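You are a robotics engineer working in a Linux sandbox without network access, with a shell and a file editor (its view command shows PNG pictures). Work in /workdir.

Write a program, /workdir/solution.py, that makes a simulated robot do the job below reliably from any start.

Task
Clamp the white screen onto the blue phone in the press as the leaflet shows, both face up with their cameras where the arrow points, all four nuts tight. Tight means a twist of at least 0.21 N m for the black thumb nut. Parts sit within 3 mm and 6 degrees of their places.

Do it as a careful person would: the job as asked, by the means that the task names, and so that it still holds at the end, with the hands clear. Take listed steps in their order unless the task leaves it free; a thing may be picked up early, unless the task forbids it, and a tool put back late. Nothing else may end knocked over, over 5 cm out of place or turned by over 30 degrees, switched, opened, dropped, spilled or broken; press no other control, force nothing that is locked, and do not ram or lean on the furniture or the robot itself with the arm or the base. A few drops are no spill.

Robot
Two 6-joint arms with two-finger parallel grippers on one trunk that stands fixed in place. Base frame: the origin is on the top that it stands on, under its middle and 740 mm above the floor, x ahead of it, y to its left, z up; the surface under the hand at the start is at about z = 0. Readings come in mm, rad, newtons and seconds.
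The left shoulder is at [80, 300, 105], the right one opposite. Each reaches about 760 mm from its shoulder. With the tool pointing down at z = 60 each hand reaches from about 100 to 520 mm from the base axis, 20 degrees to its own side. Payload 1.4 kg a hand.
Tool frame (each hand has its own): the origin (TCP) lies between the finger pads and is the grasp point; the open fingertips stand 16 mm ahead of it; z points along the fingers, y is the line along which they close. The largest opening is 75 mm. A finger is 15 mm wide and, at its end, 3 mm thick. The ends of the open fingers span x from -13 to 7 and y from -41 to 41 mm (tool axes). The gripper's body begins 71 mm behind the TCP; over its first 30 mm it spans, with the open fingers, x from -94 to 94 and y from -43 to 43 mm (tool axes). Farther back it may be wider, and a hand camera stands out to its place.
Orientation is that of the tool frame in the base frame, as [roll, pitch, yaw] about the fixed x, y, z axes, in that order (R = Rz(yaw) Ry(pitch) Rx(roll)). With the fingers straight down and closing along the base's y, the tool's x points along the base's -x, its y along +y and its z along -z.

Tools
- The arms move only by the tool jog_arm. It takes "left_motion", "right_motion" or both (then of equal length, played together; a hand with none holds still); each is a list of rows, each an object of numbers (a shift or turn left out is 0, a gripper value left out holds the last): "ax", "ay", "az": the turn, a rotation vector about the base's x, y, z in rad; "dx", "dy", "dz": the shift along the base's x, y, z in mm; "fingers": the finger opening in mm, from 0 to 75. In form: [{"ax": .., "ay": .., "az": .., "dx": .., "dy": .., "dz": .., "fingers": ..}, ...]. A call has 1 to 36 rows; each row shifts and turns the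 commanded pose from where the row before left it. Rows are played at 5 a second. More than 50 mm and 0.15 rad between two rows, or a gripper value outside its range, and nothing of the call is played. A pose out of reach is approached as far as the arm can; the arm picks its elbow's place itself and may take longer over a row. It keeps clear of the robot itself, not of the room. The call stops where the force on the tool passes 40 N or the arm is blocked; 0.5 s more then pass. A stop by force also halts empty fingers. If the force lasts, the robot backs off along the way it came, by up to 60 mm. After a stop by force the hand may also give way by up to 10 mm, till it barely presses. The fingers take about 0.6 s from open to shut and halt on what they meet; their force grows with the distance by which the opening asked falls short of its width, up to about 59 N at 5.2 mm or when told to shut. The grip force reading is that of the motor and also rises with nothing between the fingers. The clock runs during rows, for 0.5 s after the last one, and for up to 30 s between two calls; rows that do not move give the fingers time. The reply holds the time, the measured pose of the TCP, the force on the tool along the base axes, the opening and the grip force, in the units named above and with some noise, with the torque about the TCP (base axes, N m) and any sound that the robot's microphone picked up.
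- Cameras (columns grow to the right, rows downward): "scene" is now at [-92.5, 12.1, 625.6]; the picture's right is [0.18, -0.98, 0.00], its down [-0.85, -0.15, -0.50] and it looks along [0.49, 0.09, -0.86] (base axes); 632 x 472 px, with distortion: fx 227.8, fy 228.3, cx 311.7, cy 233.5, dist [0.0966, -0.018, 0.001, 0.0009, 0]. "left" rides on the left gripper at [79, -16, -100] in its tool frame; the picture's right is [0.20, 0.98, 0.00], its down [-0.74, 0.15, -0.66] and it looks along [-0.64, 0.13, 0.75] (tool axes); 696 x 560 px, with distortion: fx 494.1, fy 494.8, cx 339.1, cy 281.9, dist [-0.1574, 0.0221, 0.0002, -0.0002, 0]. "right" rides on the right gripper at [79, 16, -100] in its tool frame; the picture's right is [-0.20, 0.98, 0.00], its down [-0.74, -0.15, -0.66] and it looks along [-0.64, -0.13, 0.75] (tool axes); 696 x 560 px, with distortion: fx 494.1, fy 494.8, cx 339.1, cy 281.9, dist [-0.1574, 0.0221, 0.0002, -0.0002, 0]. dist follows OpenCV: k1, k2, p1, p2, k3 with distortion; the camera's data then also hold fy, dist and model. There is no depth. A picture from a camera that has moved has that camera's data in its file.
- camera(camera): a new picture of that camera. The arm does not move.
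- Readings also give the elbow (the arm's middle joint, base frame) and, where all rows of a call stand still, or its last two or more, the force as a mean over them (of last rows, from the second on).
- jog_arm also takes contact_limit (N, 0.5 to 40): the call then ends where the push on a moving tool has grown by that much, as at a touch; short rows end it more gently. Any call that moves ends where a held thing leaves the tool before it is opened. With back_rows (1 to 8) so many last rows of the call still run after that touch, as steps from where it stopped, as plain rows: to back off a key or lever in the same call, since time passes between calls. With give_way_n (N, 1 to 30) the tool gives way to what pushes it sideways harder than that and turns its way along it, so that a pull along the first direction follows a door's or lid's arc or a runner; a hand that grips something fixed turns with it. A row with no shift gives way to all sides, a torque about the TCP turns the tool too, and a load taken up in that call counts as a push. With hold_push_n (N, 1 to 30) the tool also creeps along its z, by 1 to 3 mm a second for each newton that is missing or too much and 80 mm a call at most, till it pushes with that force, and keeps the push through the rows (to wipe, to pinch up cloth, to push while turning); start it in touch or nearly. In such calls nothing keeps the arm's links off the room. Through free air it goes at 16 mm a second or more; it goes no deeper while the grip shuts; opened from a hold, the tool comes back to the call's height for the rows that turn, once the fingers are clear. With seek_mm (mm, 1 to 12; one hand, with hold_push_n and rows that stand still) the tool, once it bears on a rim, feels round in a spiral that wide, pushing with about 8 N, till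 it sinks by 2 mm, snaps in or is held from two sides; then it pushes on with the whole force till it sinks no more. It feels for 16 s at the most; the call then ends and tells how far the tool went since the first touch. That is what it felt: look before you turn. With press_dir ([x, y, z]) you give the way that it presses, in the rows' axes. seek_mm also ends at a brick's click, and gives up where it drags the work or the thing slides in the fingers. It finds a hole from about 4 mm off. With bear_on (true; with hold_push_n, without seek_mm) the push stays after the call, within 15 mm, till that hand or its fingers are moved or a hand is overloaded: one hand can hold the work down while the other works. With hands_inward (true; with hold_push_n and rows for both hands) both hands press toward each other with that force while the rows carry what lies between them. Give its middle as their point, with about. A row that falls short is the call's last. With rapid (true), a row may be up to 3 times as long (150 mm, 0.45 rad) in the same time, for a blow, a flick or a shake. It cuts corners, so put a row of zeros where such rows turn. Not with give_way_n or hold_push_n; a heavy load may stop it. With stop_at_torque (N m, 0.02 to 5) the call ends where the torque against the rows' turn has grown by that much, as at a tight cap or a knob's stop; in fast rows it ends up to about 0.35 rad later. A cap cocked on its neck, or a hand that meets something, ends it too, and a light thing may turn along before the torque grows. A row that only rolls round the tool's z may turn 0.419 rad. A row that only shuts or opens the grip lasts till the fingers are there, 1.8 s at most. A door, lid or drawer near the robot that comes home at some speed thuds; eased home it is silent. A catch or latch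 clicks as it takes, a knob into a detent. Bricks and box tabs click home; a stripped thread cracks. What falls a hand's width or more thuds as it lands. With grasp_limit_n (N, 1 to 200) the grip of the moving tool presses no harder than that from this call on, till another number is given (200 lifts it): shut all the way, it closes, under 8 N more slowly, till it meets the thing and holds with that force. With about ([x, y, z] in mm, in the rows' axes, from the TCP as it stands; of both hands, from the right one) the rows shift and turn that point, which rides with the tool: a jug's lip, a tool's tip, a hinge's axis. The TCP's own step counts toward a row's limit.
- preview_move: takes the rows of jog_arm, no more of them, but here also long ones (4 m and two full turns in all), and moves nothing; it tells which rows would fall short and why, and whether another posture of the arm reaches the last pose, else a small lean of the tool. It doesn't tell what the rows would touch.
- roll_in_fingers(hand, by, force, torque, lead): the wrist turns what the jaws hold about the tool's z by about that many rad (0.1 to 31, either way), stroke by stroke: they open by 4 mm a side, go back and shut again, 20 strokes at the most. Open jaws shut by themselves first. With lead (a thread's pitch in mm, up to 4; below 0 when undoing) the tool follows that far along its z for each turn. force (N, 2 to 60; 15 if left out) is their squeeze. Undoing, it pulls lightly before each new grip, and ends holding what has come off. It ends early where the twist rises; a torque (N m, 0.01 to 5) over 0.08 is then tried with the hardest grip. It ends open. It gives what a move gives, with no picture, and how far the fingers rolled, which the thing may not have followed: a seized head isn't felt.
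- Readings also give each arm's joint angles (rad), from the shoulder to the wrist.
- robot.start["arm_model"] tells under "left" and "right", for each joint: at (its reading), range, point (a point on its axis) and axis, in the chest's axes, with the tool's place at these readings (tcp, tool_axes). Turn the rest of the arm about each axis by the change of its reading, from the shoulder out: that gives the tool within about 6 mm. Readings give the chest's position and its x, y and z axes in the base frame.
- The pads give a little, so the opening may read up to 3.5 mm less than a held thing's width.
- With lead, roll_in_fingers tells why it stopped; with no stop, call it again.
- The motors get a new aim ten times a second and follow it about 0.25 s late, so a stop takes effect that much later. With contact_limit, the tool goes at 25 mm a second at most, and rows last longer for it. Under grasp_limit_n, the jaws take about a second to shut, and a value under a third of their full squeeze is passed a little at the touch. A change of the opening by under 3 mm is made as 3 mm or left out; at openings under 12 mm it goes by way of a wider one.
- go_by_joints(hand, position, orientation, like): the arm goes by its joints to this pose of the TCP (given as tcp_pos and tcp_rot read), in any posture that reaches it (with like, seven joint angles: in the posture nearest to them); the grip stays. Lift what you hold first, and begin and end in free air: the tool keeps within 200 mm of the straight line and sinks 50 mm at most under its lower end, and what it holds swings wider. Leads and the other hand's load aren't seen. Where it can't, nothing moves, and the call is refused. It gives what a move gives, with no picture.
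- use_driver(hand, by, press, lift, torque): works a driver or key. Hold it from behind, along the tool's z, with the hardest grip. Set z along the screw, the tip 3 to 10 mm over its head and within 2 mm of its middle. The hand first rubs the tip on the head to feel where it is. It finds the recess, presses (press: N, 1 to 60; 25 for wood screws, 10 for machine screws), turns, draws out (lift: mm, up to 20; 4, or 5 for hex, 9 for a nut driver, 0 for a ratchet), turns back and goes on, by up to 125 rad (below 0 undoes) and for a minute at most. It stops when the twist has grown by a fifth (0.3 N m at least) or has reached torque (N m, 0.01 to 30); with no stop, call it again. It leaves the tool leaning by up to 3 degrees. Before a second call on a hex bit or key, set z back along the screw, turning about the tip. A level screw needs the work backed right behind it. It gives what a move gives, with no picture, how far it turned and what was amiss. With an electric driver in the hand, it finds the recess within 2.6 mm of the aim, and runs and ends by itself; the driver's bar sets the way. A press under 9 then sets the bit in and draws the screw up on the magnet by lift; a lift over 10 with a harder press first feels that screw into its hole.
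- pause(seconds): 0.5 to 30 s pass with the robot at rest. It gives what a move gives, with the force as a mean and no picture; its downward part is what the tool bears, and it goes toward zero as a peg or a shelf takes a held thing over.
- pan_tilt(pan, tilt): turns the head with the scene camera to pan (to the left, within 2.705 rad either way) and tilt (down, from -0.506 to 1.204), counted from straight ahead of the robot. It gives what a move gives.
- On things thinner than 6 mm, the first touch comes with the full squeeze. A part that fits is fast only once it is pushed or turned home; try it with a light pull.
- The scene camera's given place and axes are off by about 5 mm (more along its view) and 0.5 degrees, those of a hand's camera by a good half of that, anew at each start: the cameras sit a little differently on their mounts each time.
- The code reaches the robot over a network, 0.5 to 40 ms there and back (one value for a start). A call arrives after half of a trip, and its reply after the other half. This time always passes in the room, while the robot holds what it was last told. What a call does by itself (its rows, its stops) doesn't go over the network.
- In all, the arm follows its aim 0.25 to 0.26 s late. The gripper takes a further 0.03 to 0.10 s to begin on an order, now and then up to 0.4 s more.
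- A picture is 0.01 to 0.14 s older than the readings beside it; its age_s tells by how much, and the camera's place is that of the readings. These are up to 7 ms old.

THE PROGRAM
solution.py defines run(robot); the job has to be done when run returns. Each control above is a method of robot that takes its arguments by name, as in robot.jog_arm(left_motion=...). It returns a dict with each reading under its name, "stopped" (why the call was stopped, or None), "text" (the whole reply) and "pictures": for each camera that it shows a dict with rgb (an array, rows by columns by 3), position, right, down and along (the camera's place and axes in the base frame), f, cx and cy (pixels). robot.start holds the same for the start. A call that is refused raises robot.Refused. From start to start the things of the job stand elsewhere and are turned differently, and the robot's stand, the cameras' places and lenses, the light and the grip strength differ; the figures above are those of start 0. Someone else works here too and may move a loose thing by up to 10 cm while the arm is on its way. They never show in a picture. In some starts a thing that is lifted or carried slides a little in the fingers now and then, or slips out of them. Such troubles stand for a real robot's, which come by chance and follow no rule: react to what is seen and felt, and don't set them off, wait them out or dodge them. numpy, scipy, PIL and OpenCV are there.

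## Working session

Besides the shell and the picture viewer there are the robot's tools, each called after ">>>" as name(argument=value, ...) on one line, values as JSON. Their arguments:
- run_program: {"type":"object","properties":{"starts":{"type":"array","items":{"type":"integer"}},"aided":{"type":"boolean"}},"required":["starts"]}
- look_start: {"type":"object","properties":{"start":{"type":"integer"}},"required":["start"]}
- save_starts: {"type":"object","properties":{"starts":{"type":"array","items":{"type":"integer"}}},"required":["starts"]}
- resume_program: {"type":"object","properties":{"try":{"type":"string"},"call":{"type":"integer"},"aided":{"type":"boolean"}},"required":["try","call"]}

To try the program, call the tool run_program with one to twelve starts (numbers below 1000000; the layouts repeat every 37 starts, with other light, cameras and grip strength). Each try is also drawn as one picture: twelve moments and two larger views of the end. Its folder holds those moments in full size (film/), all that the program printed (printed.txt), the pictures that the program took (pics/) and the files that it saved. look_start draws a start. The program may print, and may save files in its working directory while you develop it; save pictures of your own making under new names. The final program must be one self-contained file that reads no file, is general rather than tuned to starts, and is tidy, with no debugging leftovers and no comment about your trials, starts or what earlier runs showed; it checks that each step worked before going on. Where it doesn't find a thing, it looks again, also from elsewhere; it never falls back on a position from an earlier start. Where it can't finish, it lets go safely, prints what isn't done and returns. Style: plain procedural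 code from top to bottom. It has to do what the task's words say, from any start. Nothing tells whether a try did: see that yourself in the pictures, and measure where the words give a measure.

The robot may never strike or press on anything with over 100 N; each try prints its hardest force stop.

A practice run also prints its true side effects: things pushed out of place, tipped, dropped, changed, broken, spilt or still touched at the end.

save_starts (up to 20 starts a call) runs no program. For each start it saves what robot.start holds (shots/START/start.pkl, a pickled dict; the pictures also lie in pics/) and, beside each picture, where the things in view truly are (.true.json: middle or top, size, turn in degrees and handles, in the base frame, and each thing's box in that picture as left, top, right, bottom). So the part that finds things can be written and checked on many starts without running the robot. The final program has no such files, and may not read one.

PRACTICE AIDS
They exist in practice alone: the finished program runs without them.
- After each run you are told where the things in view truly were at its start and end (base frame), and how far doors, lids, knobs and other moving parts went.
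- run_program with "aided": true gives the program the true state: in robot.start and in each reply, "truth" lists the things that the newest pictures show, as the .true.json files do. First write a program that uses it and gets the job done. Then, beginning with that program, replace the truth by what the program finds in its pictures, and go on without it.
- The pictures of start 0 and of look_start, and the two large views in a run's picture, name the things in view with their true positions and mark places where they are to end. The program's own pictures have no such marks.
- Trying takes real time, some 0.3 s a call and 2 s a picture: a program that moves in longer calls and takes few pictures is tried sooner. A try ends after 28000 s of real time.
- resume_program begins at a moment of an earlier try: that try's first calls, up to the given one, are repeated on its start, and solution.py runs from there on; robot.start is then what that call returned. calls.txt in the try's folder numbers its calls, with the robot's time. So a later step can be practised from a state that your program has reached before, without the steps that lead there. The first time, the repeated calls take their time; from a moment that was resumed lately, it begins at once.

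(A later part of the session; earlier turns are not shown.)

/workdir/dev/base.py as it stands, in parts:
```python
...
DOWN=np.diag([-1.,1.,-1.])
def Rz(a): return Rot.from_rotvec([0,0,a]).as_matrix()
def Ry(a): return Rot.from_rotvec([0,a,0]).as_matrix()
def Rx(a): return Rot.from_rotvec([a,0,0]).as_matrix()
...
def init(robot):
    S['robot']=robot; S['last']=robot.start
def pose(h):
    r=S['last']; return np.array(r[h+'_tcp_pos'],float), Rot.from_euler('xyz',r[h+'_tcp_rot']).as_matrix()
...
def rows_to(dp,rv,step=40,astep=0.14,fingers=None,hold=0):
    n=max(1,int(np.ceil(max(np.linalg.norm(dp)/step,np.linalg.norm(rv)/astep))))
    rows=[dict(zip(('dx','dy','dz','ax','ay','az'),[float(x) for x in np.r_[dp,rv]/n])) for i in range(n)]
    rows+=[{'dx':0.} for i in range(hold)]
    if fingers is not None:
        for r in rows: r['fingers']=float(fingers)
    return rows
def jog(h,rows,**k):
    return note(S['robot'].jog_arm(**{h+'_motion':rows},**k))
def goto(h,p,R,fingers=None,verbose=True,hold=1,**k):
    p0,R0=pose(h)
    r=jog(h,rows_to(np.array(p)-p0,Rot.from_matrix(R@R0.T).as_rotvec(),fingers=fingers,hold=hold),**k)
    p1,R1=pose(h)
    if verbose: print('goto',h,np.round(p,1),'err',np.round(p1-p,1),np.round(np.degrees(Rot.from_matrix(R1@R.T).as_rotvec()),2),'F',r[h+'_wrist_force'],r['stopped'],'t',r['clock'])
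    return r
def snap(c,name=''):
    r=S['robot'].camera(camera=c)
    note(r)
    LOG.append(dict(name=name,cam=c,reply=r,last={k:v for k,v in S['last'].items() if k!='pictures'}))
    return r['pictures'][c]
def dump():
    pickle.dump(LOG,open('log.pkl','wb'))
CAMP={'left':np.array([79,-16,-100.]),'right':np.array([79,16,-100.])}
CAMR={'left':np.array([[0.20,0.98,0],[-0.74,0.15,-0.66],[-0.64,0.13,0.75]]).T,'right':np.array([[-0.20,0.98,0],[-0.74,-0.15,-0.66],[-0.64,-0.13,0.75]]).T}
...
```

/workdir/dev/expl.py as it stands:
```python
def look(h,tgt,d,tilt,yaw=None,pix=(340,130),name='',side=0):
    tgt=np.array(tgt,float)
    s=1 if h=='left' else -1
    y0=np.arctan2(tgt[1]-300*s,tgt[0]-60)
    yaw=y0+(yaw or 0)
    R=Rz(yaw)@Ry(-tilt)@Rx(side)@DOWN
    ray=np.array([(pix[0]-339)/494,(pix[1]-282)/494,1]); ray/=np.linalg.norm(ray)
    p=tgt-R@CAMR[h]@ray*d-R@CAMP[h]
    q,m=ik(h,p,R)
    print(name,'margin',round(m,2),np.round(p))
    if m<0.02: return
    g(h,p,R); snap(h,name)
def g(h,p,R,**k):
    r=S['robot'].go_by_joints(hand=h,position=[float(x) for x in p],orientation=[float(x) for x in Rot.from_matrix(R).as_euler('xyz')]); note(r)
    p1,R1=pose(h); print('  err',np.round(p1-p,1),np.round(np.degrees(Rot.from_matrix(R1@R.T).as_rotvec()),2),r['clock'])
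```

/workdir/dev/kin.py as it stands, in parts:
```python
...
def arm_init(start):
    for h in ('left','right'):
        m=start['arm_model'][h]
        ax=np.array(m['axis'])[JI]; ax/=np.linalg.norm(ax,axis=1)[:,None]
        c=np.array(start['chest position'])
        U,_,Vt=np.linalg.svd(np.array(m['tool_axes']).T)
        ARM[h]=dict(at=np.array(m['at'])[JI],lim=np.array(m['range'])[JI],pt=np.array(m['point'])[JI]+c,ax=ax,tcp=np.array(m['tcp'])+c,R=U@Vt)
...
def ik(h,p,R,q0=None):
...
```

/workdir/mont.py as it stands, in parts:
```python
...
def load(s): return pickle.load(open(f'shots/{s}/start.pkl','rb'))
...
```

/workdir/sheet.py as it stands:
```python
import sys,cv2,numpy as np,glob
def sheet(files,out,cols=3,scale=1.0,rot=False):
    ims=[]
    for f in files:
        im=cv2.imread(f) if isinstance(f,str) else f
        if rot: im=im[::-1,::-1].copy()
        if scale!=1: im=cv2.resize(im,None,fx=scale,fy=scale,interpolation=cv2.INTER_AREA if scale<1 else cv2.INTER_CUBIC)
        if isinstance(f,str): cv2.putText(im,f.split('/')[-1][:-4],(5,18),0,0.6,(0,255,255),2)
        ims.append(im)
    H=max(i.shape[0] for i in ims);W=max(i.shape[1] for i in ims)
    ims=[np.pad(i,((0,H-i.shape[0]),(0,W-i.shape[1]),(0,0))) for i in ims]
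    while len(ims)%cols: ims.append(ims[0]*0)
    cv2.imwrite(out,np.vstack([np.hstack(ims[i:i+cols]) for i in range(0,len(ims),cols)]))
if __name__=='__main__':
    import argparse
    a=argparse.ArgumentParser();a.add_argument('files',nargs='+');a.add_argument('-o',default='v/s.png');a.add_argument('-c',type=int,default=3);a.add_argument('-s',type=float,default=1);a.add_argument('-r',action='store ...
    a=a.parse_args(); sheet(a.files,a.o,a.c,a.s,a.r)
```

View /workdir/v/s.png

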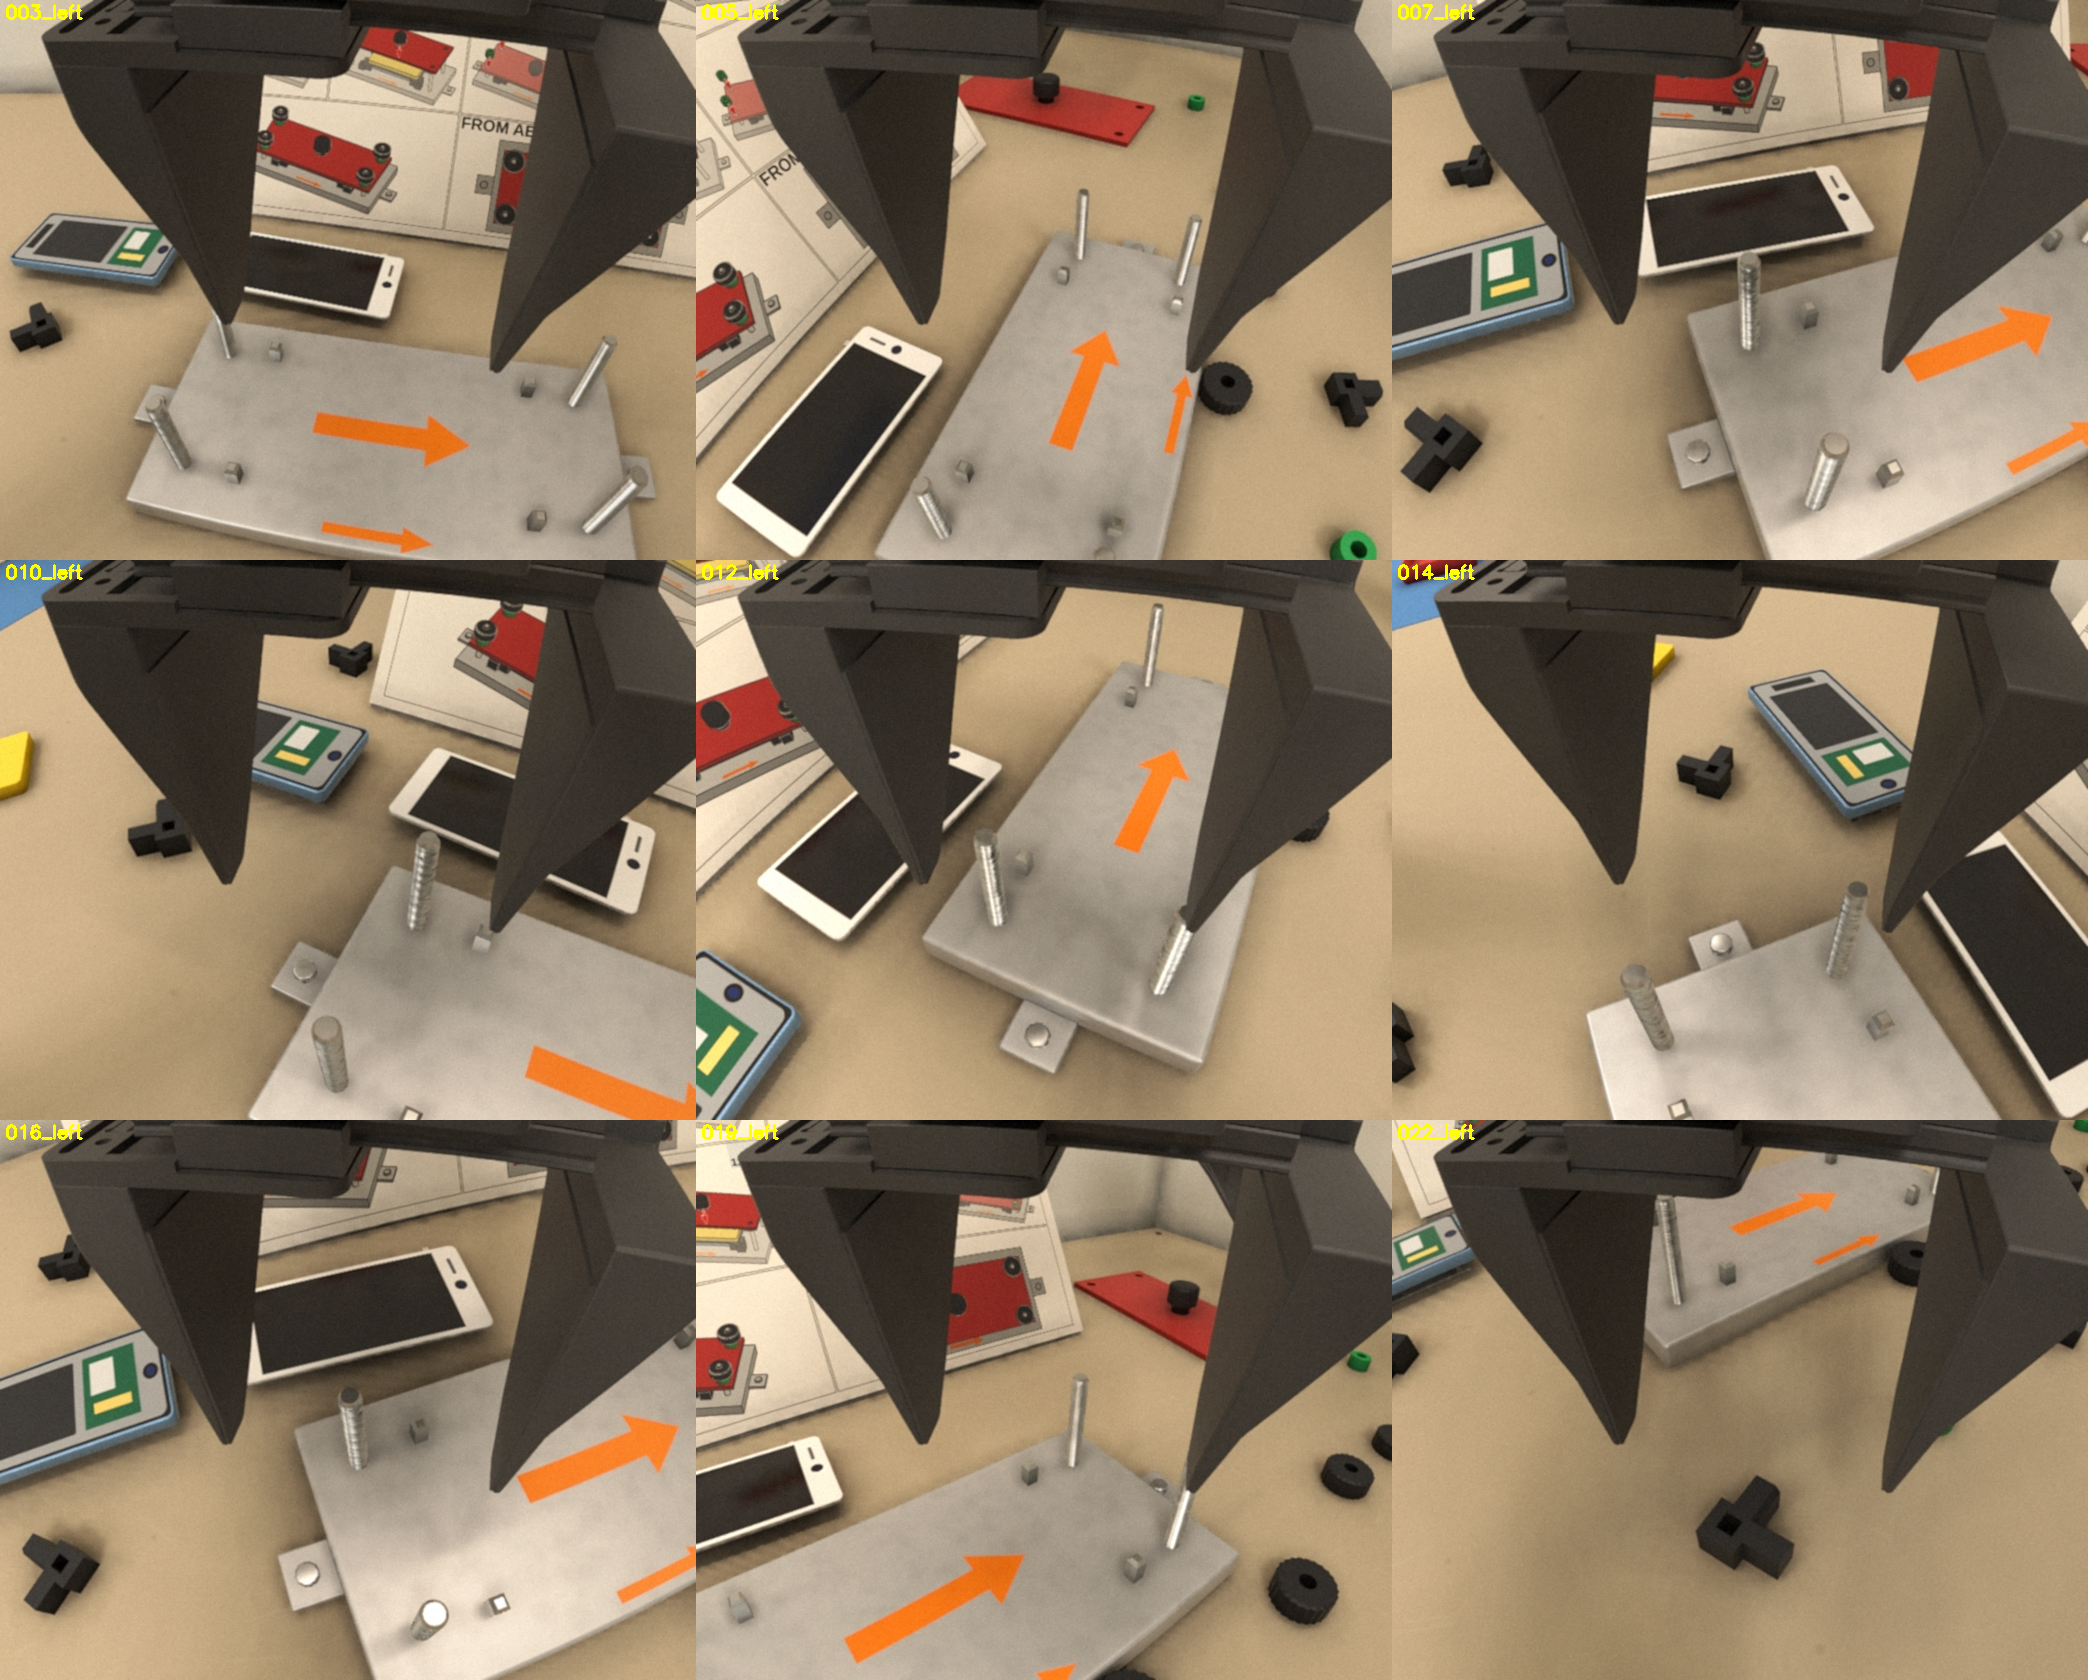

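```bash
cd /workdir; cat > crop.py <<'E'
import sys,cv2,numpy as np
from sheet import sheet
def crop(f,x,y,r,s,gamma=1):
    im=cv2.imread(f); im=np.pad(im,((r,r),(r,r),(0,0)))[y:y+2*r,x:x+2*r]
    im=(255*(im/255.)**gamma).astype(np.uint8)
    return cv2.resize(im,None,fx=s,fy=s,interpolation=cv2.INTER_CUBIC)
E
python3 - <<'E'
from crop import *
d='runs/006_start0/pics/'
ims=[crop(d+f+'.png',340,150,80,3,0.55)[::-1,::-1].copy() for f in ['022_left','024_left','026_left','029_left','031_left','033_left','051_right','053_right','055_right','057_right']]
sheet(ims,'v/s.png',4)
E
```

```text
(no output)
```

View /workdir/v/s.png

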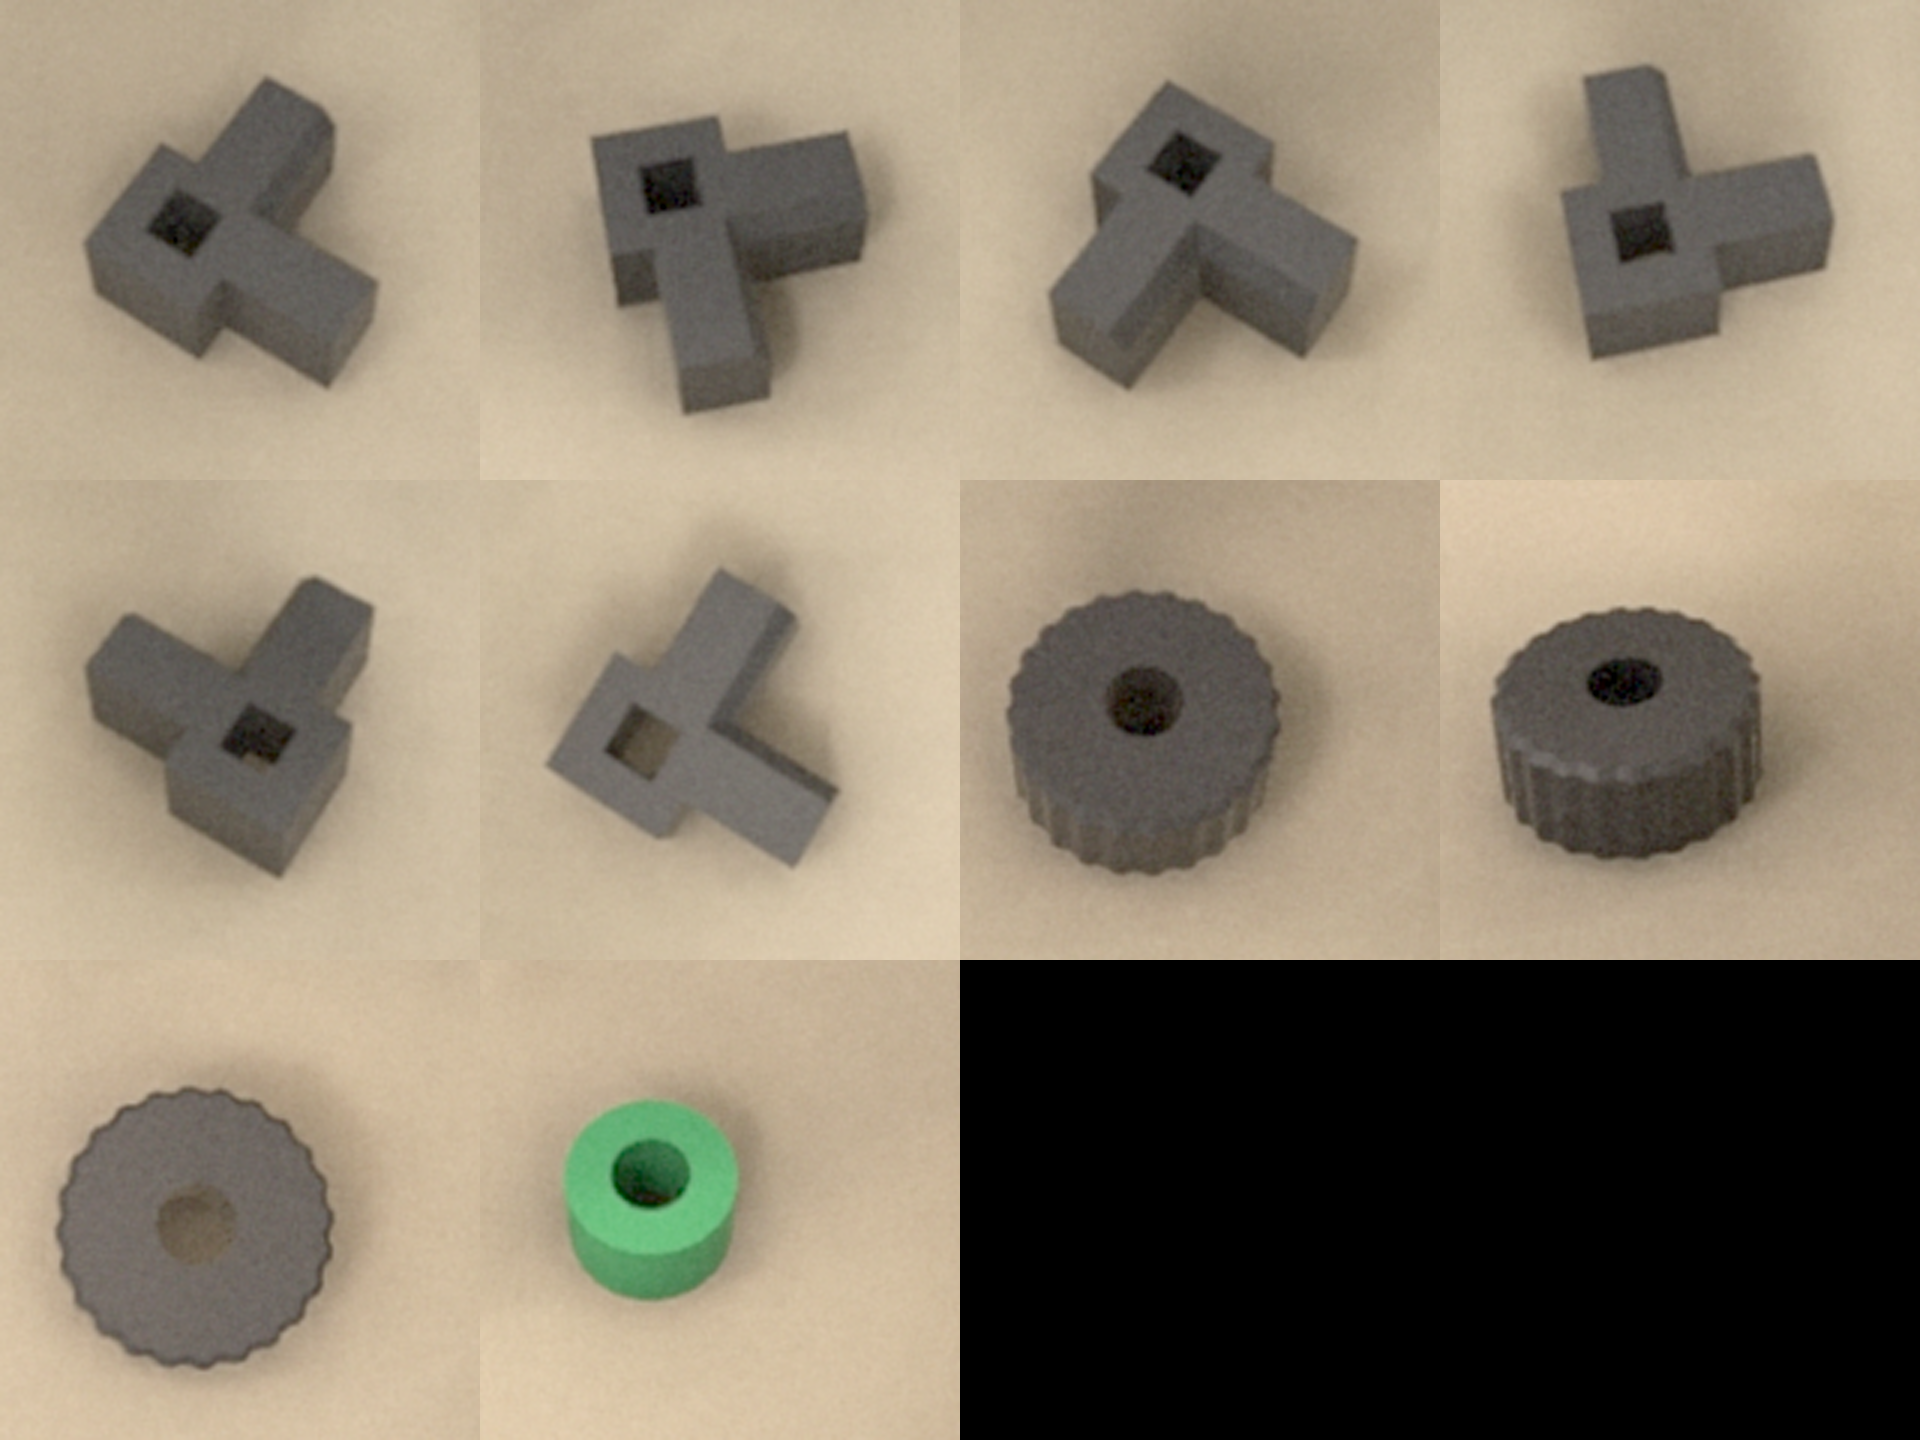

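```bash
cd /workdir; python3 sheet.py $(ls runs/006_start0/pics/*right.png | tail -n +2 | head -6) -r
```

```text
(no output)
```

View /workdir/v/s.png

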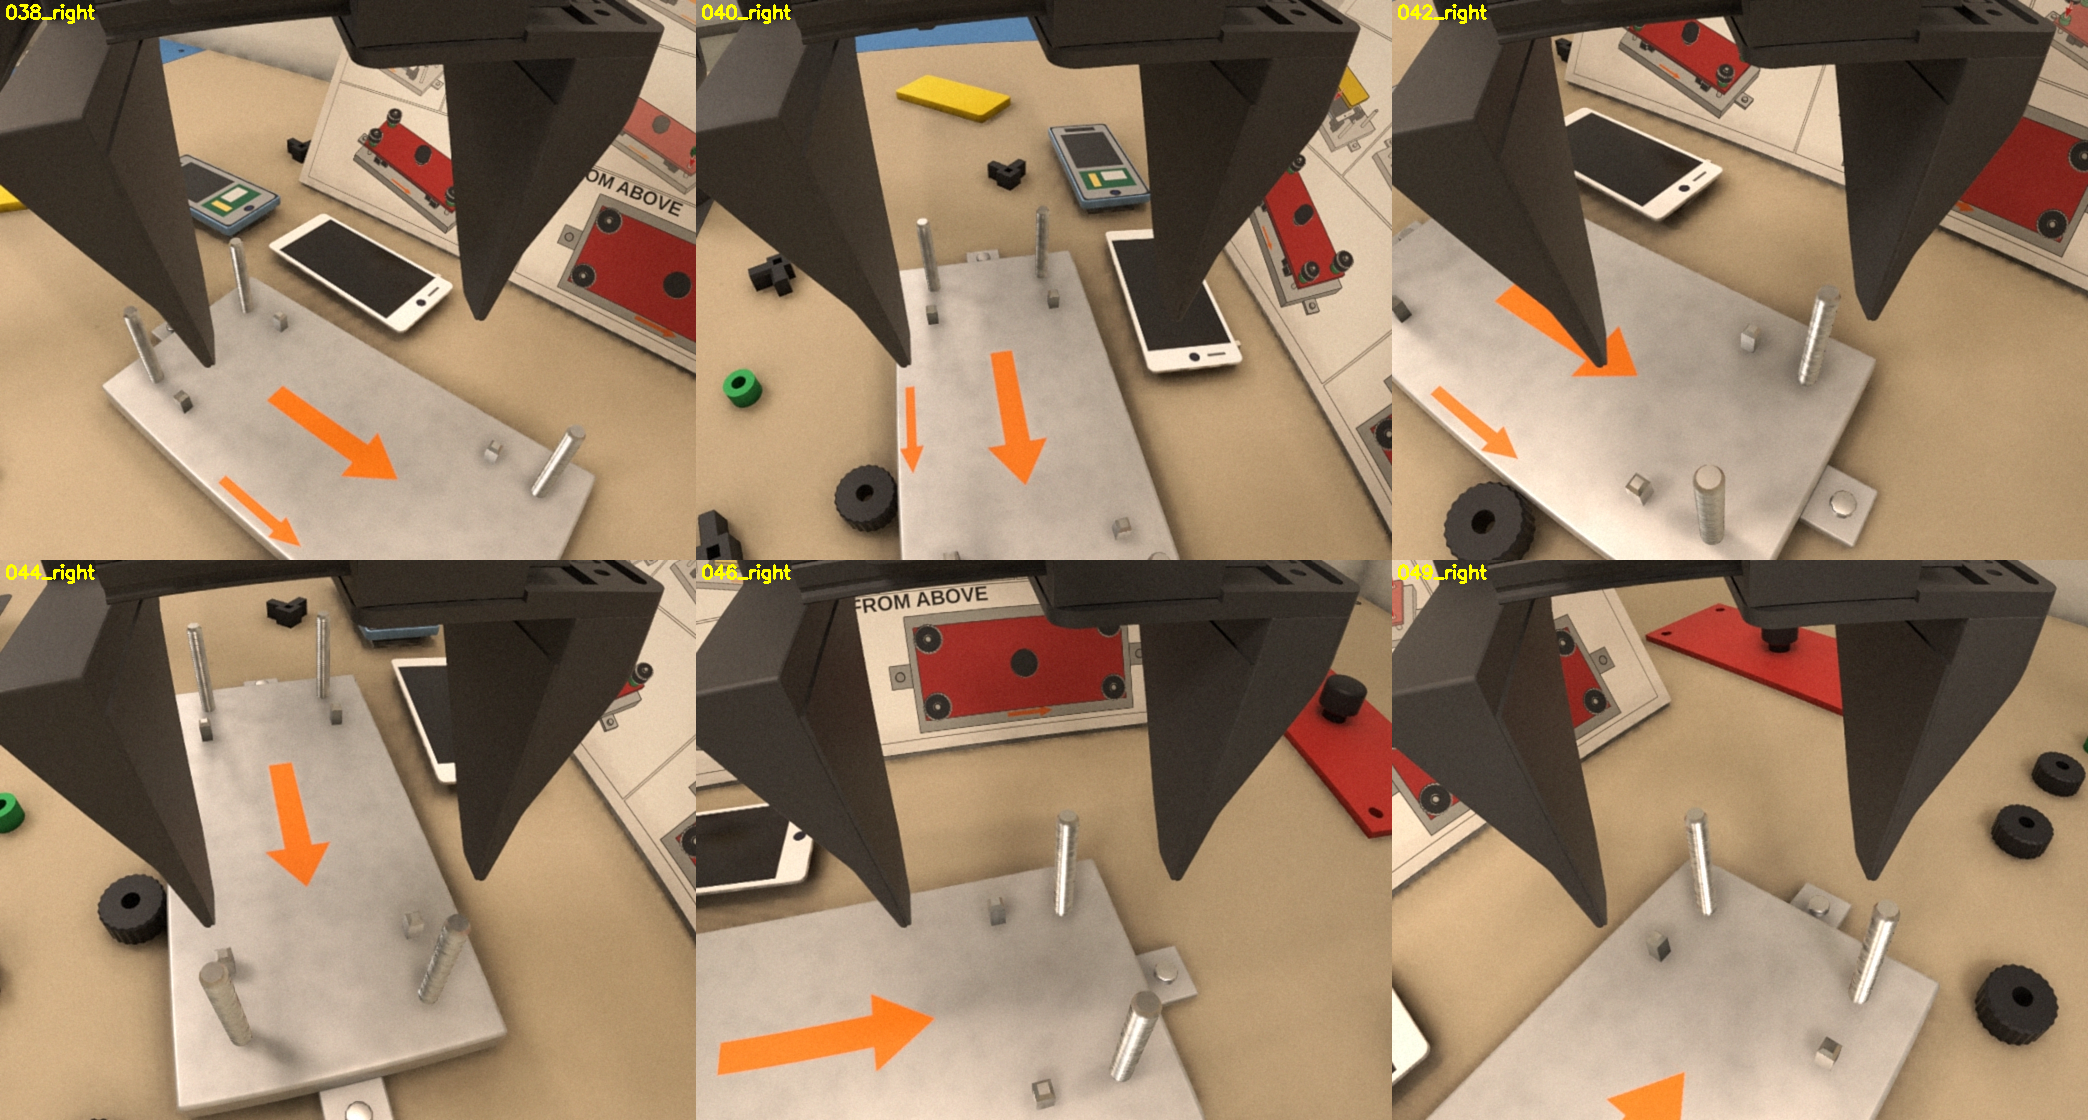

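```bash
cd /workdir; cat > ba0.py <<'E'
import numpy as np,cv2,json,pickle
from scipy.optimize import least_squares
from scipy.spatial.transform import Rotation as Rot
np.set_printoptions(precision=2,suppress=True,linewidth=200)
d='runs/006_start0/pics/'
obs={
'038_right':((0,0),dict(c00=(103,384),c01=(257,278),c11=(595,479),tip=(397,479),t1=(282,386),t0=(268,401),h1=(379,437),h0=(346,478),pt00=(130,312),pt01=(236,243),pt11=(575,434),pb00=(157,379),pb01=(246,311),pb11=(538,492),n00=(181,396),n01=(279,315),n11=(495,445),stip=(300,546))),
'040_right':((696,0),dict(c01=(1070,251),tip=(1025,485),t1=(1012,351),t0=(991,353),h1=(1047,438),h0=(995,443),pt00=(922,222),pt01=(1042,211),pb00=(933,290),pb01=(1040,276),n00=(931,307),n01=(1054,291),n11=(1124,522),stip=(913,473))),
'042_right':((1392,0),dict(c11=(1875,359),tip=(1637,375),t0=(1496,301),h1=(1621,327),h0=(1572,377),pt11=(1828,294),pt10=(1709,477),pb11=(1808,380),pb10=(1711,536),n11=(1750,329),n10=(1636,483),stip=(1518,459))),
'044_right':((0,560),dict(c01=(353,676),c11=(506,1030),c10=(178,1107),tip=(307,886),t1=(291,763),t0=(269,765),h1=(329,842),h0=(274,847),pt00=(194,627),pt01=(323,615),pt11=(458,925),pt10=(213,975),pb00=(208,710),pb01=(322,697),pb11=(428,996),pb10=(240,1039),n00=(205,721),n01=(336,707),n11=(415,916))),
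'046_right':((696,560),dict(c11=(1093,859),tip=(934,1019),t1=(721,1044),t0=(718,1075),h1=(873,994),h0=(877,1070),pt11=(1068,818),pt10=(1146,1004),pb11=(1063,912),pb10=(1121,1074),n11=(996,902),n10=(1043,1088))),
'049_right':((1392,560),dict(c10=(1937,986),tip=(1684,1073),h1=(1609,1100),pt11=(1695,816),pt10=(1887,910),pb11=(1706,910),pb10=(1858,999),n11=(1657,937),n10=(1830,1046))),
'003_left':((0,0),dict(c00=(127,497),c11=(606,370),tip=(468,446),t1=(318,412),t0=(313,432),h1=(430,418),h0=(425,466),pb00=(184,465),pb01=(229,356),pb11=(574,403),pb10=(588,528),pt00=(156,402),pt11=(610,342),pt10=(637,478),n00=(231,467),n01=(274,345),n11=(529,382),n10=(539,514),stip=(431,544))),
'005_left':((696,0),dict(c11=(1052,231),tip=(1106,331),t1=(1049,444),t0=(1071,450),h1=(1071,360),h0=(1119,367),pt11=(1084,192),pt10=(1196,219),pb11=(1080,258),pb10=(1180,284),pt01=(922,485),pb01=(941,533),n11=(1063,270),n01=(961,465),n10=(1178,299),stip=(1186,377))),
'007_left':((1392,0),dict(c01=(1688,315),tip=(2051,317),t1=(1904,356),t0=(1916,382),h1=(1998,306),h0=(2025,359),pt01=(1749,261),pb01=(1750,345),pt00=(1834,444),pb00=(1815,503),n01=(1808,306),n00=(1891,467),n11=(2055,234))),
'012_left':((696,560),dict(c01=(923,938),c00=(1202,1064),c11=(1124,660),tip=(1174,751),t1=(1115,845),t0=(1138,853),h1=(1137,768),h0=(1188,779),pt01=(986,838),pb01=(997,919),pb00=(1163,988),pt11=(1158,607),pb11=(1149,684),n11=(1131,691),n01=(1022,855))),
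'016_left':((0,1120),dict(c01=(295,1430),tip=(678,1426),t1=(518,1476),t0=(531,1503),h1=(622,1415),h0=(649,1470),pt01=(350,1396),pb01=(357,1464),pt00=(434,1614),n01=(419,1424),n00=(500,1602))),
'019_left':((696,1120),dict(c10=(1239,1554),tip=(1024,1556),t1=(844,1639),t0=(856,1663),h1=(964,1553),h0=(991,1607),pt11=(1081,1379),pb11=(1073,1464),pb10=(1173,1545),n11=(1029,1466),n10=(1136,1560),n01=(738,1601))),
}
names=['L','W','H','px','py','pH','nx','ny','nH','tip','tail','tw','hx','hw','sx','sy']
g0=np.array([120,60,12,98,36,67,72,36,22,35,-35,5,15,12,22,-52.])
def pt(k,g):
    G=dict(zip(names,g)); s=lambda c:1 if c=='1' else -1
    if k[0]=='c': return [s(k[1])*G['L'],s(k[2])*G['W'],G['H']]
    if k=='tip': return [G['tip'],0,G['H']]
    if k=='stip': return [G['sx'],G['sy'],G['H']]
    if k[0]=='t': return [G['tail'],s(k[1])*G['tw'],G['H']]
    if k[0]=='h': return [G['hx'],s(k[1])*G['hw'],G['H']]
    if k[:2]=='pt': return [s(k[2])*G['px'],s(k[3])*G['py'],G['pH']]
    if k[:2]=='pb': return [s(k[2])*G['px'],s(k[3])*G['py'],G['H']]
    if k[0]=='n': return [s(k[1])*G['nx'],s(k[2])*G['ny'],G['nH']]
cams={k:json.load(open(d+k+'.json')) for k in obs}
def res(x,verbose=False):
    g=x[:16]; P=x[16:19]; out=[]
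    Rp=Rot.from_rotvec([0,0,P[2]]).as_matrix()
    for i,(k,(o,pts)) in enumerate(obs.items()):
        c=cams[k]; dx=x[19+6*i:25+6*i]
        R=Rot.from_rotvec(dx[3:]).as_matrix()@np.array([c['right'],c['down'],c['along']]).T; t=np.array(c['position'])+dx[:3]
        X=np.array([pt(n,g) for n in pts])@Rp.T+[P[0],P[1],0]
        K=np.array([[c['f'],0,c['cx']],[0,c['fy'],c['cy']],[0,0,1]])
        u=cv2.projectPoints((X-t)@R,np.zeros(3),np.zeros(3),K,np.array(c['dist'],float))[0].reshape(-1,2)
        m=np.array([[695-(p[0]-o[0]),559-(p[1]-o[1])] for p in pts.values()])
        out+=list((u-m).ravel()); out+=list(dx[:3]/8)+list(dx[3:]/0.1)
        if verbose: print(k,'rms',np.sqrt(((u-m)**2).mean()).round(2),dx[:3],np.degrees(dx[3:]))
    out.append((g[2]-14)/3)
    return np.array(out)
x0=np.r_[g0,335,35,-np.pi/2,np.zeros(6*len(obs))]
r=least_squares(res,x0,loss='soft_l1')
res(r.x,True); print(dict(zip(names,r.x[:16].round(2).tolist())),r.x[16:19])
pickle.dump((list(obs),r.x),open('ba0.pkl','wb'))
E
python3 ba0.py
```

```text
038_right rms 1.34 [-2.2   0.85 -3.35] [-1.01 -3.03  0.26]
040_right rms 1.59 [ 1.67 -1.23 -2.71] [-0.39 -2.61  0.04]
042_right rms 1.0 [-1.16 -0.26 -3.68] [-1.38 -3.02  0.23]
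044_right rms 1.76 [0.78 1.81 1.43] [-1.41 -2.94  0.16]
046_right rms 0.83 [-4.23 -0.32 -7.51] [-1.49 -3.36  0.53]
049_right rms 1.02 [-5.18  6.57 -7.39] [-2.92 -2.85  0.17]
003_left rms 1.33 [ 0.68 -3.5   3.03] [ 0.85 -0.19  1.72]
005_left rms 1.78 [ 4.79  3.61 -0.72] [-0.17  0.78  1.27]
007_left rms 2.3 [ 1.85 -0.42  4.31] [ 0.54 -0.02  1.56]
012_left rms 1.41 [3.61 0.71 4.04] [0.66 0.28 1.62]
016_left rms 1.99 [ 2.41 -1.78  2.15] [ 0.69 -0.85  1.26]
019_left rms 2.29 [-3.54 -5.5   3.65] [ 1.91 -0.38  2.51]
{'L': 118.93, 'W': 58.9, 'H': 14.51, 'px': 98.23, 'py': 35.06, 'pH': 67.54, 'nx': 70.66, 'ny': 36.89, 'nH': 26.26, 'tip': 40.11, 'tail': -39.44, 'tw': 5.86, 'hx': 18.43, 'hw': 14.25, 'sx': 25.07, 'sy': -51.78} [328.75  21.59  -1.57]
```

```bash
cd /workdir; cat dev/base.py dev/kin.py dev/expl.py > solution.py; cat >> solution.py <<'E'
np.set_printoptions(precision=2,suppress=True,linewidth=200)
def run(robot):
    init(robot); arm_init(robot.start)
    h='left'
    R=Rz(-0.8)@DOWN
    goto(h,[330,100,110],R)
    p0,R0=pose(h)
    def st(tag,rows,**k):
        r=jog(h,rows,**k); p,R=pose(h)
        print(tag,p-p0,np.degrees(Rot.from_matrix(R@R0.T).as_rotvec()),r[h+'_wrist_force'],r['clock'],r['stopped'])
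    st('still',[{'dx':0}]); st('still',[{'dx':0}]*3)
    for ax in 'xyz':
        for i in range(6): st('+'+ax,[{'d'+ax:0.4}])
        for i in range(6): st('-'+ax,[{'d'+ax:-0.4}])
    for i in range(4): st('z-5',[{'dz':-5}])
    for i in range(4): st('z+5',[{'dz':5}])
    st('z-20 slow',[{'dz':-2}]*10)
    st('z+20 slow',[{'dz':2}]*10)
    st('z-20 cl',[{'dz':-2}]*10,contact_limit=5)
    st('z+20',[{'dz':20}])
    for i in range(3): st('az',[{'az':0.01}])
    for i in range(3): st('ax',[{'ax':0.01}])
    dump()
E
```

```text
(no output)
```

>>> run_program(starts=[0])

```text
start 0: the program ran to its end; ended at 49 s after 57 calls; force stops 0; side effects: none; picture: runs/007_start0/film.png
truly, at the start (base frame, mm): corner stop middle [557.0, 252.0, 7.0], turned 171.0 degrees; corner stop middle [176.0, 160.0, 7.0], turned 20.0 degrees; corner stop middle [358.0, 262.0, 7.0], turned -137.0 degrees; corner stop middle [170.0, -25.0, 7.0], turned -74.0 degrees; blue phone body middle [436.0, 255.0, 15.0], turned -89.0 degrees; white screen middle [440.0, 94.0, 12.0], turned -95.0 degrees; yellow foam pad middle [320.0, 432.0, 5.0], turned -42.0 degrees; red press plate middle [476.0, -317.0, 17.0], turned -5.0 degrees; rubber spring middle [173.0, 68.0, 6.0], turned 103.0 degrees; rubber spring middle [227.0, -330.0, 6.0], turned -16.0 degrees; rubber spring middle [318.0, -381.0, 6.0], turned 92.0 degrees; rubber spring middle [189.0, -194.0, 6.0], turned 2.0 degrees; black thumb nut middle [258.0, -209.0, 7.0], turned -111.0 degrees; black thumb nut middle [249.0, -8.0, 7.0], turned 90.0 degrees; black thumb nut middle [235.0, -109.0, 7.0], turned -70.0 degrees; black thumb nut middle [249.0, -274.0, 7.0], turned 168.0 degrees
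truly, at the end (base frame, mm): corner stop middle [557.0, 252.0, 7.0], turned 171.0 degrees; corner stop middle [176.0, 160.0, 7.0], turned 20.0 degrees; corner stop middle [358.0, 262.0, 7.0], turned -137.0 degrees; corner stop middle [170.0, -25.0, 7.0], turned -74.0 degrees; blue phone body middle [436.0, 255.0, 15.0], turned -89.0 degrees; white screen middle [440.0, 94.0, 12.0], turned -95.0 degrees; yellow foam pad middle [320.0, 432.0, 5.0], turned -42.0 degrees; red press plate middle [476.0, -317.0, 17.0], turned -5.0 degrees; rubber spring middle [173.0, 68.0, 6.0], turned 103.0 degrees; rubber spring middle [227.0, -330.0, 6.0], turned -16.0 degrees; rubber spring middle [318.0, -381.0, 6.0], turned 92.0 degrees; rubber spring middle [189.0, -194.0, 6.0], turned 2.0 degrees; black thumb nut middle [258.0, -209.0, 7.0], turned -111.0 degrees; black thumb nut middle [249.0, -8.0, 7.0], turned 90.0 degrees; black thumb nut middle [235.0, -109.0, 7.0], turned -70.0 degrees; black thumb nut middle [249.0, -274.0, 7.0], turned 168.0 degrees
 3.4 -0.7] [ 0.12 -0.04  0.11] [-0.1, 0.2, -0.6] 17.2 None
-y [ 2.3  3.4 -0.7] [ 0.12 -0.04  0.11] [-0.2, -0.4, 0.2] 18.0 None
-y [ 2.3  3.  -0.8] [ 0.04 -0.12  0.06] [0.8, -1.1, 1.3] 18.7 None
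-y [ 2.2  2.6 -0.8] [ 0.04 -0.12  0.06] [-0.1, -1.1, -1.1] 19.5 None
-y [ 2.1  1.8 -0.5] [ 0.08 -0.08 -0.11] [-2.7, 2.8, -1.8] 20.2 None
-y [ 2.2  1.8 -0.5] [ 0.08 -0.08 -0.11] [-3.0, 1.8, -1.9] 20.9 None
-y [ 2.2  1.7 -0.5] [ 0.08 -0.08 -0.11] [-2.8, 2.2, -1.3] 21.7 None
+z [2.8 1.1 0.3] [-0.08 -0.24 -0.06] [-2.9, 3.0, -0.1] 22.4 None
+z [3.3 0.7 0.6] [-0.17 -0.32 -0.11] [-2.7, 3.0, -1.6] 23.2 None
+z [3.4 0.5 0.5] [-0.17 -0.32 -0.11] [-3.2, 3.5, -1.1] 23.9 None
+z [4.  0.1 1.9] [-0.25 -0.4  -0.11] [-2.7, 3.0, -2.0] 24.7 None
+z [4.1 0.  2. ] [-0.25 -0.4  -0.11] [-4.2, 2.1, -1.1] 25.4 None
+z [3.9 0.1 2.1] [-0.17 -0.32 -0.11] [-2.6, 3.1, -2.1] 26.1 None
-z [3.9 0.1 2.1] [-0.17 -0.32 -0.11] [-1.8, 2.9, -1.7] 26.9 None
-z [3.5 1.2 1. ] [-0.   -0.16 -0.06] [1.5, -1.7, 1.7] 27.6 None
-z [3.1 0.8 0.9] [-0.04 -0.2  -0.17] [-0.7, -0.5, 0.1] 28.4 None
-z [3.5 1.2 0.9] [-0.   -0.16 -0.06] [0.8, 0.1, 0.2] 29.1 None
-z [3.4 1.2 0.9] [-0.   -0.16 -0.06] [0.3, -0.5, 0.8] 29.9 None
-z [3.2 0.9 0.2] [ 0.04 -0.12 -0.17] [1.3, -1.2, 1.1] 30.6 None
z-5 [ 3.2  0.6 -3.6] [-0.04 -0.2  -0.06] [0.0, -0.4, 1.3] 31.4 None
z-5 [ 2.7  1.1 -9.9] [ 0.12 -0.04 -0.06] [-3.9, 2.8, -1.6] 32.1 None
z-5 [  3.1   0.9 -14.2] [-0.   -0.16 -0.06] [1.2, -0.6, 0.2] 32.8 None
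z-5 [  3.3   0.7 -18.8] [-0.08 -0.24 -0.06] [0.6, -0.2, 1.2] 33.6 None
z+5 [  3.6  -0.5 -15.1] [-0.17 -0.32 -0.17] [0.1, 0.6, -0.3] 34.3 None
z+5 [  3.4  -0.3 -10. ] [-0.08 -0.24 -0.17] [-4.3, 3.5, -1.0] 35.1 None
z+5 [ 3.3  0.4 -6.3] [-0.08 -0.24 -0.17] [-1.0, 1.0, -2.1] 35.8 None
z+5 [ 2.8  0.7 -2. ] [ 0.04 -0.12 -0.17] [-0.5, 1.0, -2.1] 36.5 None
z-20 slow [  2.9   0.7 -19.2] [-0.   -0.16 -0.17] [0.7, -0.9, 0.0] 39.1 None
z+20 slow [ 4.  -0.4  0.3] [-0.25 -0.4  -0.17] [-3.8, 2.6, -1.3] 41.6 None
z-20 cl [  2.5   0.9 -19.2] [ 0.04 -0.12 -0.17] [2.7, -1.7, 1.3] 44.2 None
z+20 [ 1.9  1.8 -2.7] [ 0.04 -0.12 -0.06] [-0.1, -1.3, -1.6] 44.9 None
az [ 3.1  1.6 -0.9] [-0.08 -0.08  0.23] [-4.0, 3.0, -2.2] 45.7 None
az [ 3.1  1.7 -0.6] [-0.04 -0.2   0.52] [-0.2, -0.5, -0.3] 46.4 None
az [ 3.   1.7 -0.6] [-0.04 -0.2   1.26] [-0.2, 0.5, 0.1] 47.1 None
ax [ 3.1  0.9 -0.3] [ 0.2  -0.12  1.15] [-3.7, 2.0, -1.7] 47.9 None
ax [2.8 0.7 0.1] [ 1.06 -0.25  1.31] [0.2, 0.1, 0.4] 48.6 None
ax [3.5 1.3 0. ] [ 1.83 -0.04  1.25] [-3.4, 3.7, -1.9] 49.4 None
```

```bash
cd /workdir; head -24 runs/007_start0/printed.txt
```

```text
goto left [330 100 110] err [-3.4 -1.7  0.3] [-0.26  0.19  0.31] F [-2.7, 0.7, -0.5] None t 2.0
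still [0. 0. 0.] [0. 0. 0.] [-1.1, 0.4, -0.5] 2.7 None
still [ 0.  -0.1  0. ] [0. 0. 0.] [-1.5, 0.9, -0.9] 3.9 None
+x [ 1.7 -0.5  0.3] [-0.08 -0.24  0.  ] [-3.5, 1.6, -1.9] 4.6 None
+x [ 2.5 -0.3  0.7] [-0.17 -0.32  0.  ] [-3.7, 2.7, -1.6] 5.3 None
+x [3.  0.3 0. ] [-0.08 -0.24  0.11] [-4.5, 3.0, -1.3] 6.1 None
+x [3.1 0.2 0. ] [-0.08 -0.24  0.11] [-4.0, 2.0, -1.8] 6.8 None
+x [ 4.4 -0.9  0.4] [-0.16 -0.32  0.12] [-3.2, 2.1, -1.0] 7.6 None
+x [ 4.4 -0.9  0.4] [-0.16 -0.32  0.12] [-4.1, 2.6, -1.1] 8.3 None
-x [ 4.5 -0.9  0.5] [-0.16 -0.32  0.12] [-3.0, 2.9, -1.4] 9.1 None
-x [4.4 0.  0.1] [-0.16 -0.32  0.12] [0.6, -1.0, 0.5] 9.8 None
-x [ 4.  -0.3  0.2] [-0.17 -0.32  0.  ] [0.5, -1.0, 0.2] 10.5 None
-x [ 4.  -0.3  0.2] [-0.17 -0.32  0.  ] [0.6, -1.1, 0.7] 11.3 None
-x [ 4.  -0.3  0.2] [-0.17 -0.32  0.  ] [1.1, -0.5, 1.1] 12.0 None
-x [ 3.3 -0.2 -0.5] [-0.   -0.16  0.06] [-0.6, -0.2, -0.3] 12.8 None
+y [ 3.3 -0.1 -0.4] [-0.   -0.16  0.06] [1.2, 0.4, 0.1] 13.5 None
+y [ 1.8  1.3 -1.2] [0.04 0.04 0.  ] [3.3, -2.1, 1.5] 14.3 None
+y [ 1.8  1.6 -0.9] [0.04 0.04 0.  ] [3.3, -3.0, 1.2] 15.0 None
+y [ 1.8  1.6 -0.9] [0.04 0.04 0.  ] [3.9, -2.3, 0.5] 15.8 None
+y [ 2.2  3.4 -0.7] [0.04 0.04 0.11] [1.1, 0.4, -1.1] 16.5 None
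+y [ 2.3  3.4 -0.7] [ 0.12 -0.04  0.11] [-0.1, 0.2, -0.6] 17.2 None
-y [ 2.3  3.4 -0.7] [ 0.12 -0.04  0.11] [-0.2, -0.4, 0.2] 18.0 None
-y [ 2.3  3.  -0.8] [ 0.04 -0.12  0.06] [0.8, -1.1, 1.3] 18.7 None
-y [ 2.2  2.6 -0.8] [ 0.04 -0.12  0.06] [-0.1, -1.1, -1.1] 19.5 None
```

```bash
cd /workdir; cat > dev/expl.py <<'E'
np.set_printoptions(precision=2,suppress=True,linewidth=200)
CMD={}
def mv(h,p,R,fingers=None,**k):
    if h not in CMD: CMD[h]=pose(h)
    p0,R0=CMD[h]; p=np.array(p,float)
    r=jog(h,rows_to(p-p0,Rot.from_matrix(R@R0.T).as_rotvec(),fingers=fingers,hold=1),**k)
    CMD[h]=(p,R)
    if 'out of reach' in r['text'] or r['stopped']:
        print('SHORT',p,pose(h)[0],[l for l in r['text'].split('\n') if 'reach' in l],r['stopped']); CMD[h]=pose(h)
    return r
def look(h,tgt,d,tilt,yaw=None,pix=(340,130),name='',side=0,absyaw=None):
    tgt=np.array(tgt,float)
    s=1 if h=='left' else -1
    y0=np.arctan2(tgt[1]-300*s,tgt[0]-60)
    yaw=y0+(yaw or 0) if absyaw is None else absyaw
    R=Rz(yaw)@Ry(-tilt)@Rx(side)@DOWN
    ray=np.array([(pix[0]-339)/494,(pix[1]-282)/494,1]); ray/=np.linalg.norm(ray)
    p=tgt-R@CAMR[h]@ray*d-R@CAMP[h]
    q,m=ik(h,p,R)
    if m<0.03: print(name,'margin',round(m,2),np.round(p)); return
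    mv(h,p,R); snap(h,name)
E
cat dev/base.py dev/kin.py dev/expl.py > solution.py; cat >> solution.py <<'E'
def run(robot):
    init(robot); arm_init(robot.start)
    for h in ('left','right'):
        s=1 if h=='left' else -1
        mv(h,[200,s*470,100],Rz(s*0.9)@DOWN)
        for f in (75,60,45,30,19,10,0):
            jog(h,[{'fingers':f}]*3); snap(h,'fing')
        jog(h,[{'fingers':75}]*3)
        mv(h,[300,s*330,140],DOWN)
    mv('left',[250,80,130],Rz(-0.8)@DOWN)
    look('right',(250,80,185),300,0.8,absyaw=1.2,name='grip',pix=(340,130))
    for y in (-2.3,-1.94,-1.2,-0.37,0.4,1.15):
        mv('left',[250,80,130],Rz(y)@DOWN); snap('right','grip')
    mv('left',[250,80,130],Rz(1.15)@DOWN,fingers=30);jog('left',[{'dx':0}]*2); snap('right','grip')
    mv('left',[250,80,130],Rz(-0.37)@DOWN,fingers=30); snap('right','grip')
    mv('left',[300,300,130],DOWN,fingers=75)
    mv('right',[300,-300,140],DOWN)
    for d,t,y in [(260,0.1,0),(260,0.1,0.8),(260,0.1,-0.8),(260,0.1,1.5),(200,0.5,0),(180,0.2,1.4)]:
        look('right',(476,-317,10),d,t,y,name='plate',pix=(340,150))
    mv('right',[300,-300,140],DOWN)
    for d,t,y in [(190,0.0,0),(190,0.0,-1.4),(190,0.1,1.4),(190,0.6,0),(180,0.6,-1.)]:
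        look('left',(436,255,15),d,t,y,name='phone',pix=(340,130))
    for d,t,y in [(190,0.1,0),(190,0.1,-1.0),(190,0.1,0.5),(200,0.6,0)]:
        look('left',(440,94,12),d,t,y,name='screen',pix=(340,130))
    for d,t,y in [(190,0.0,0),(190,0.0,-1.1),(190,0.4,0.5)]:
        look('left',(320,432,5),d,t,y,name='pad',pix=(340,130))
    dump()
E
```

```text
(no output)
```

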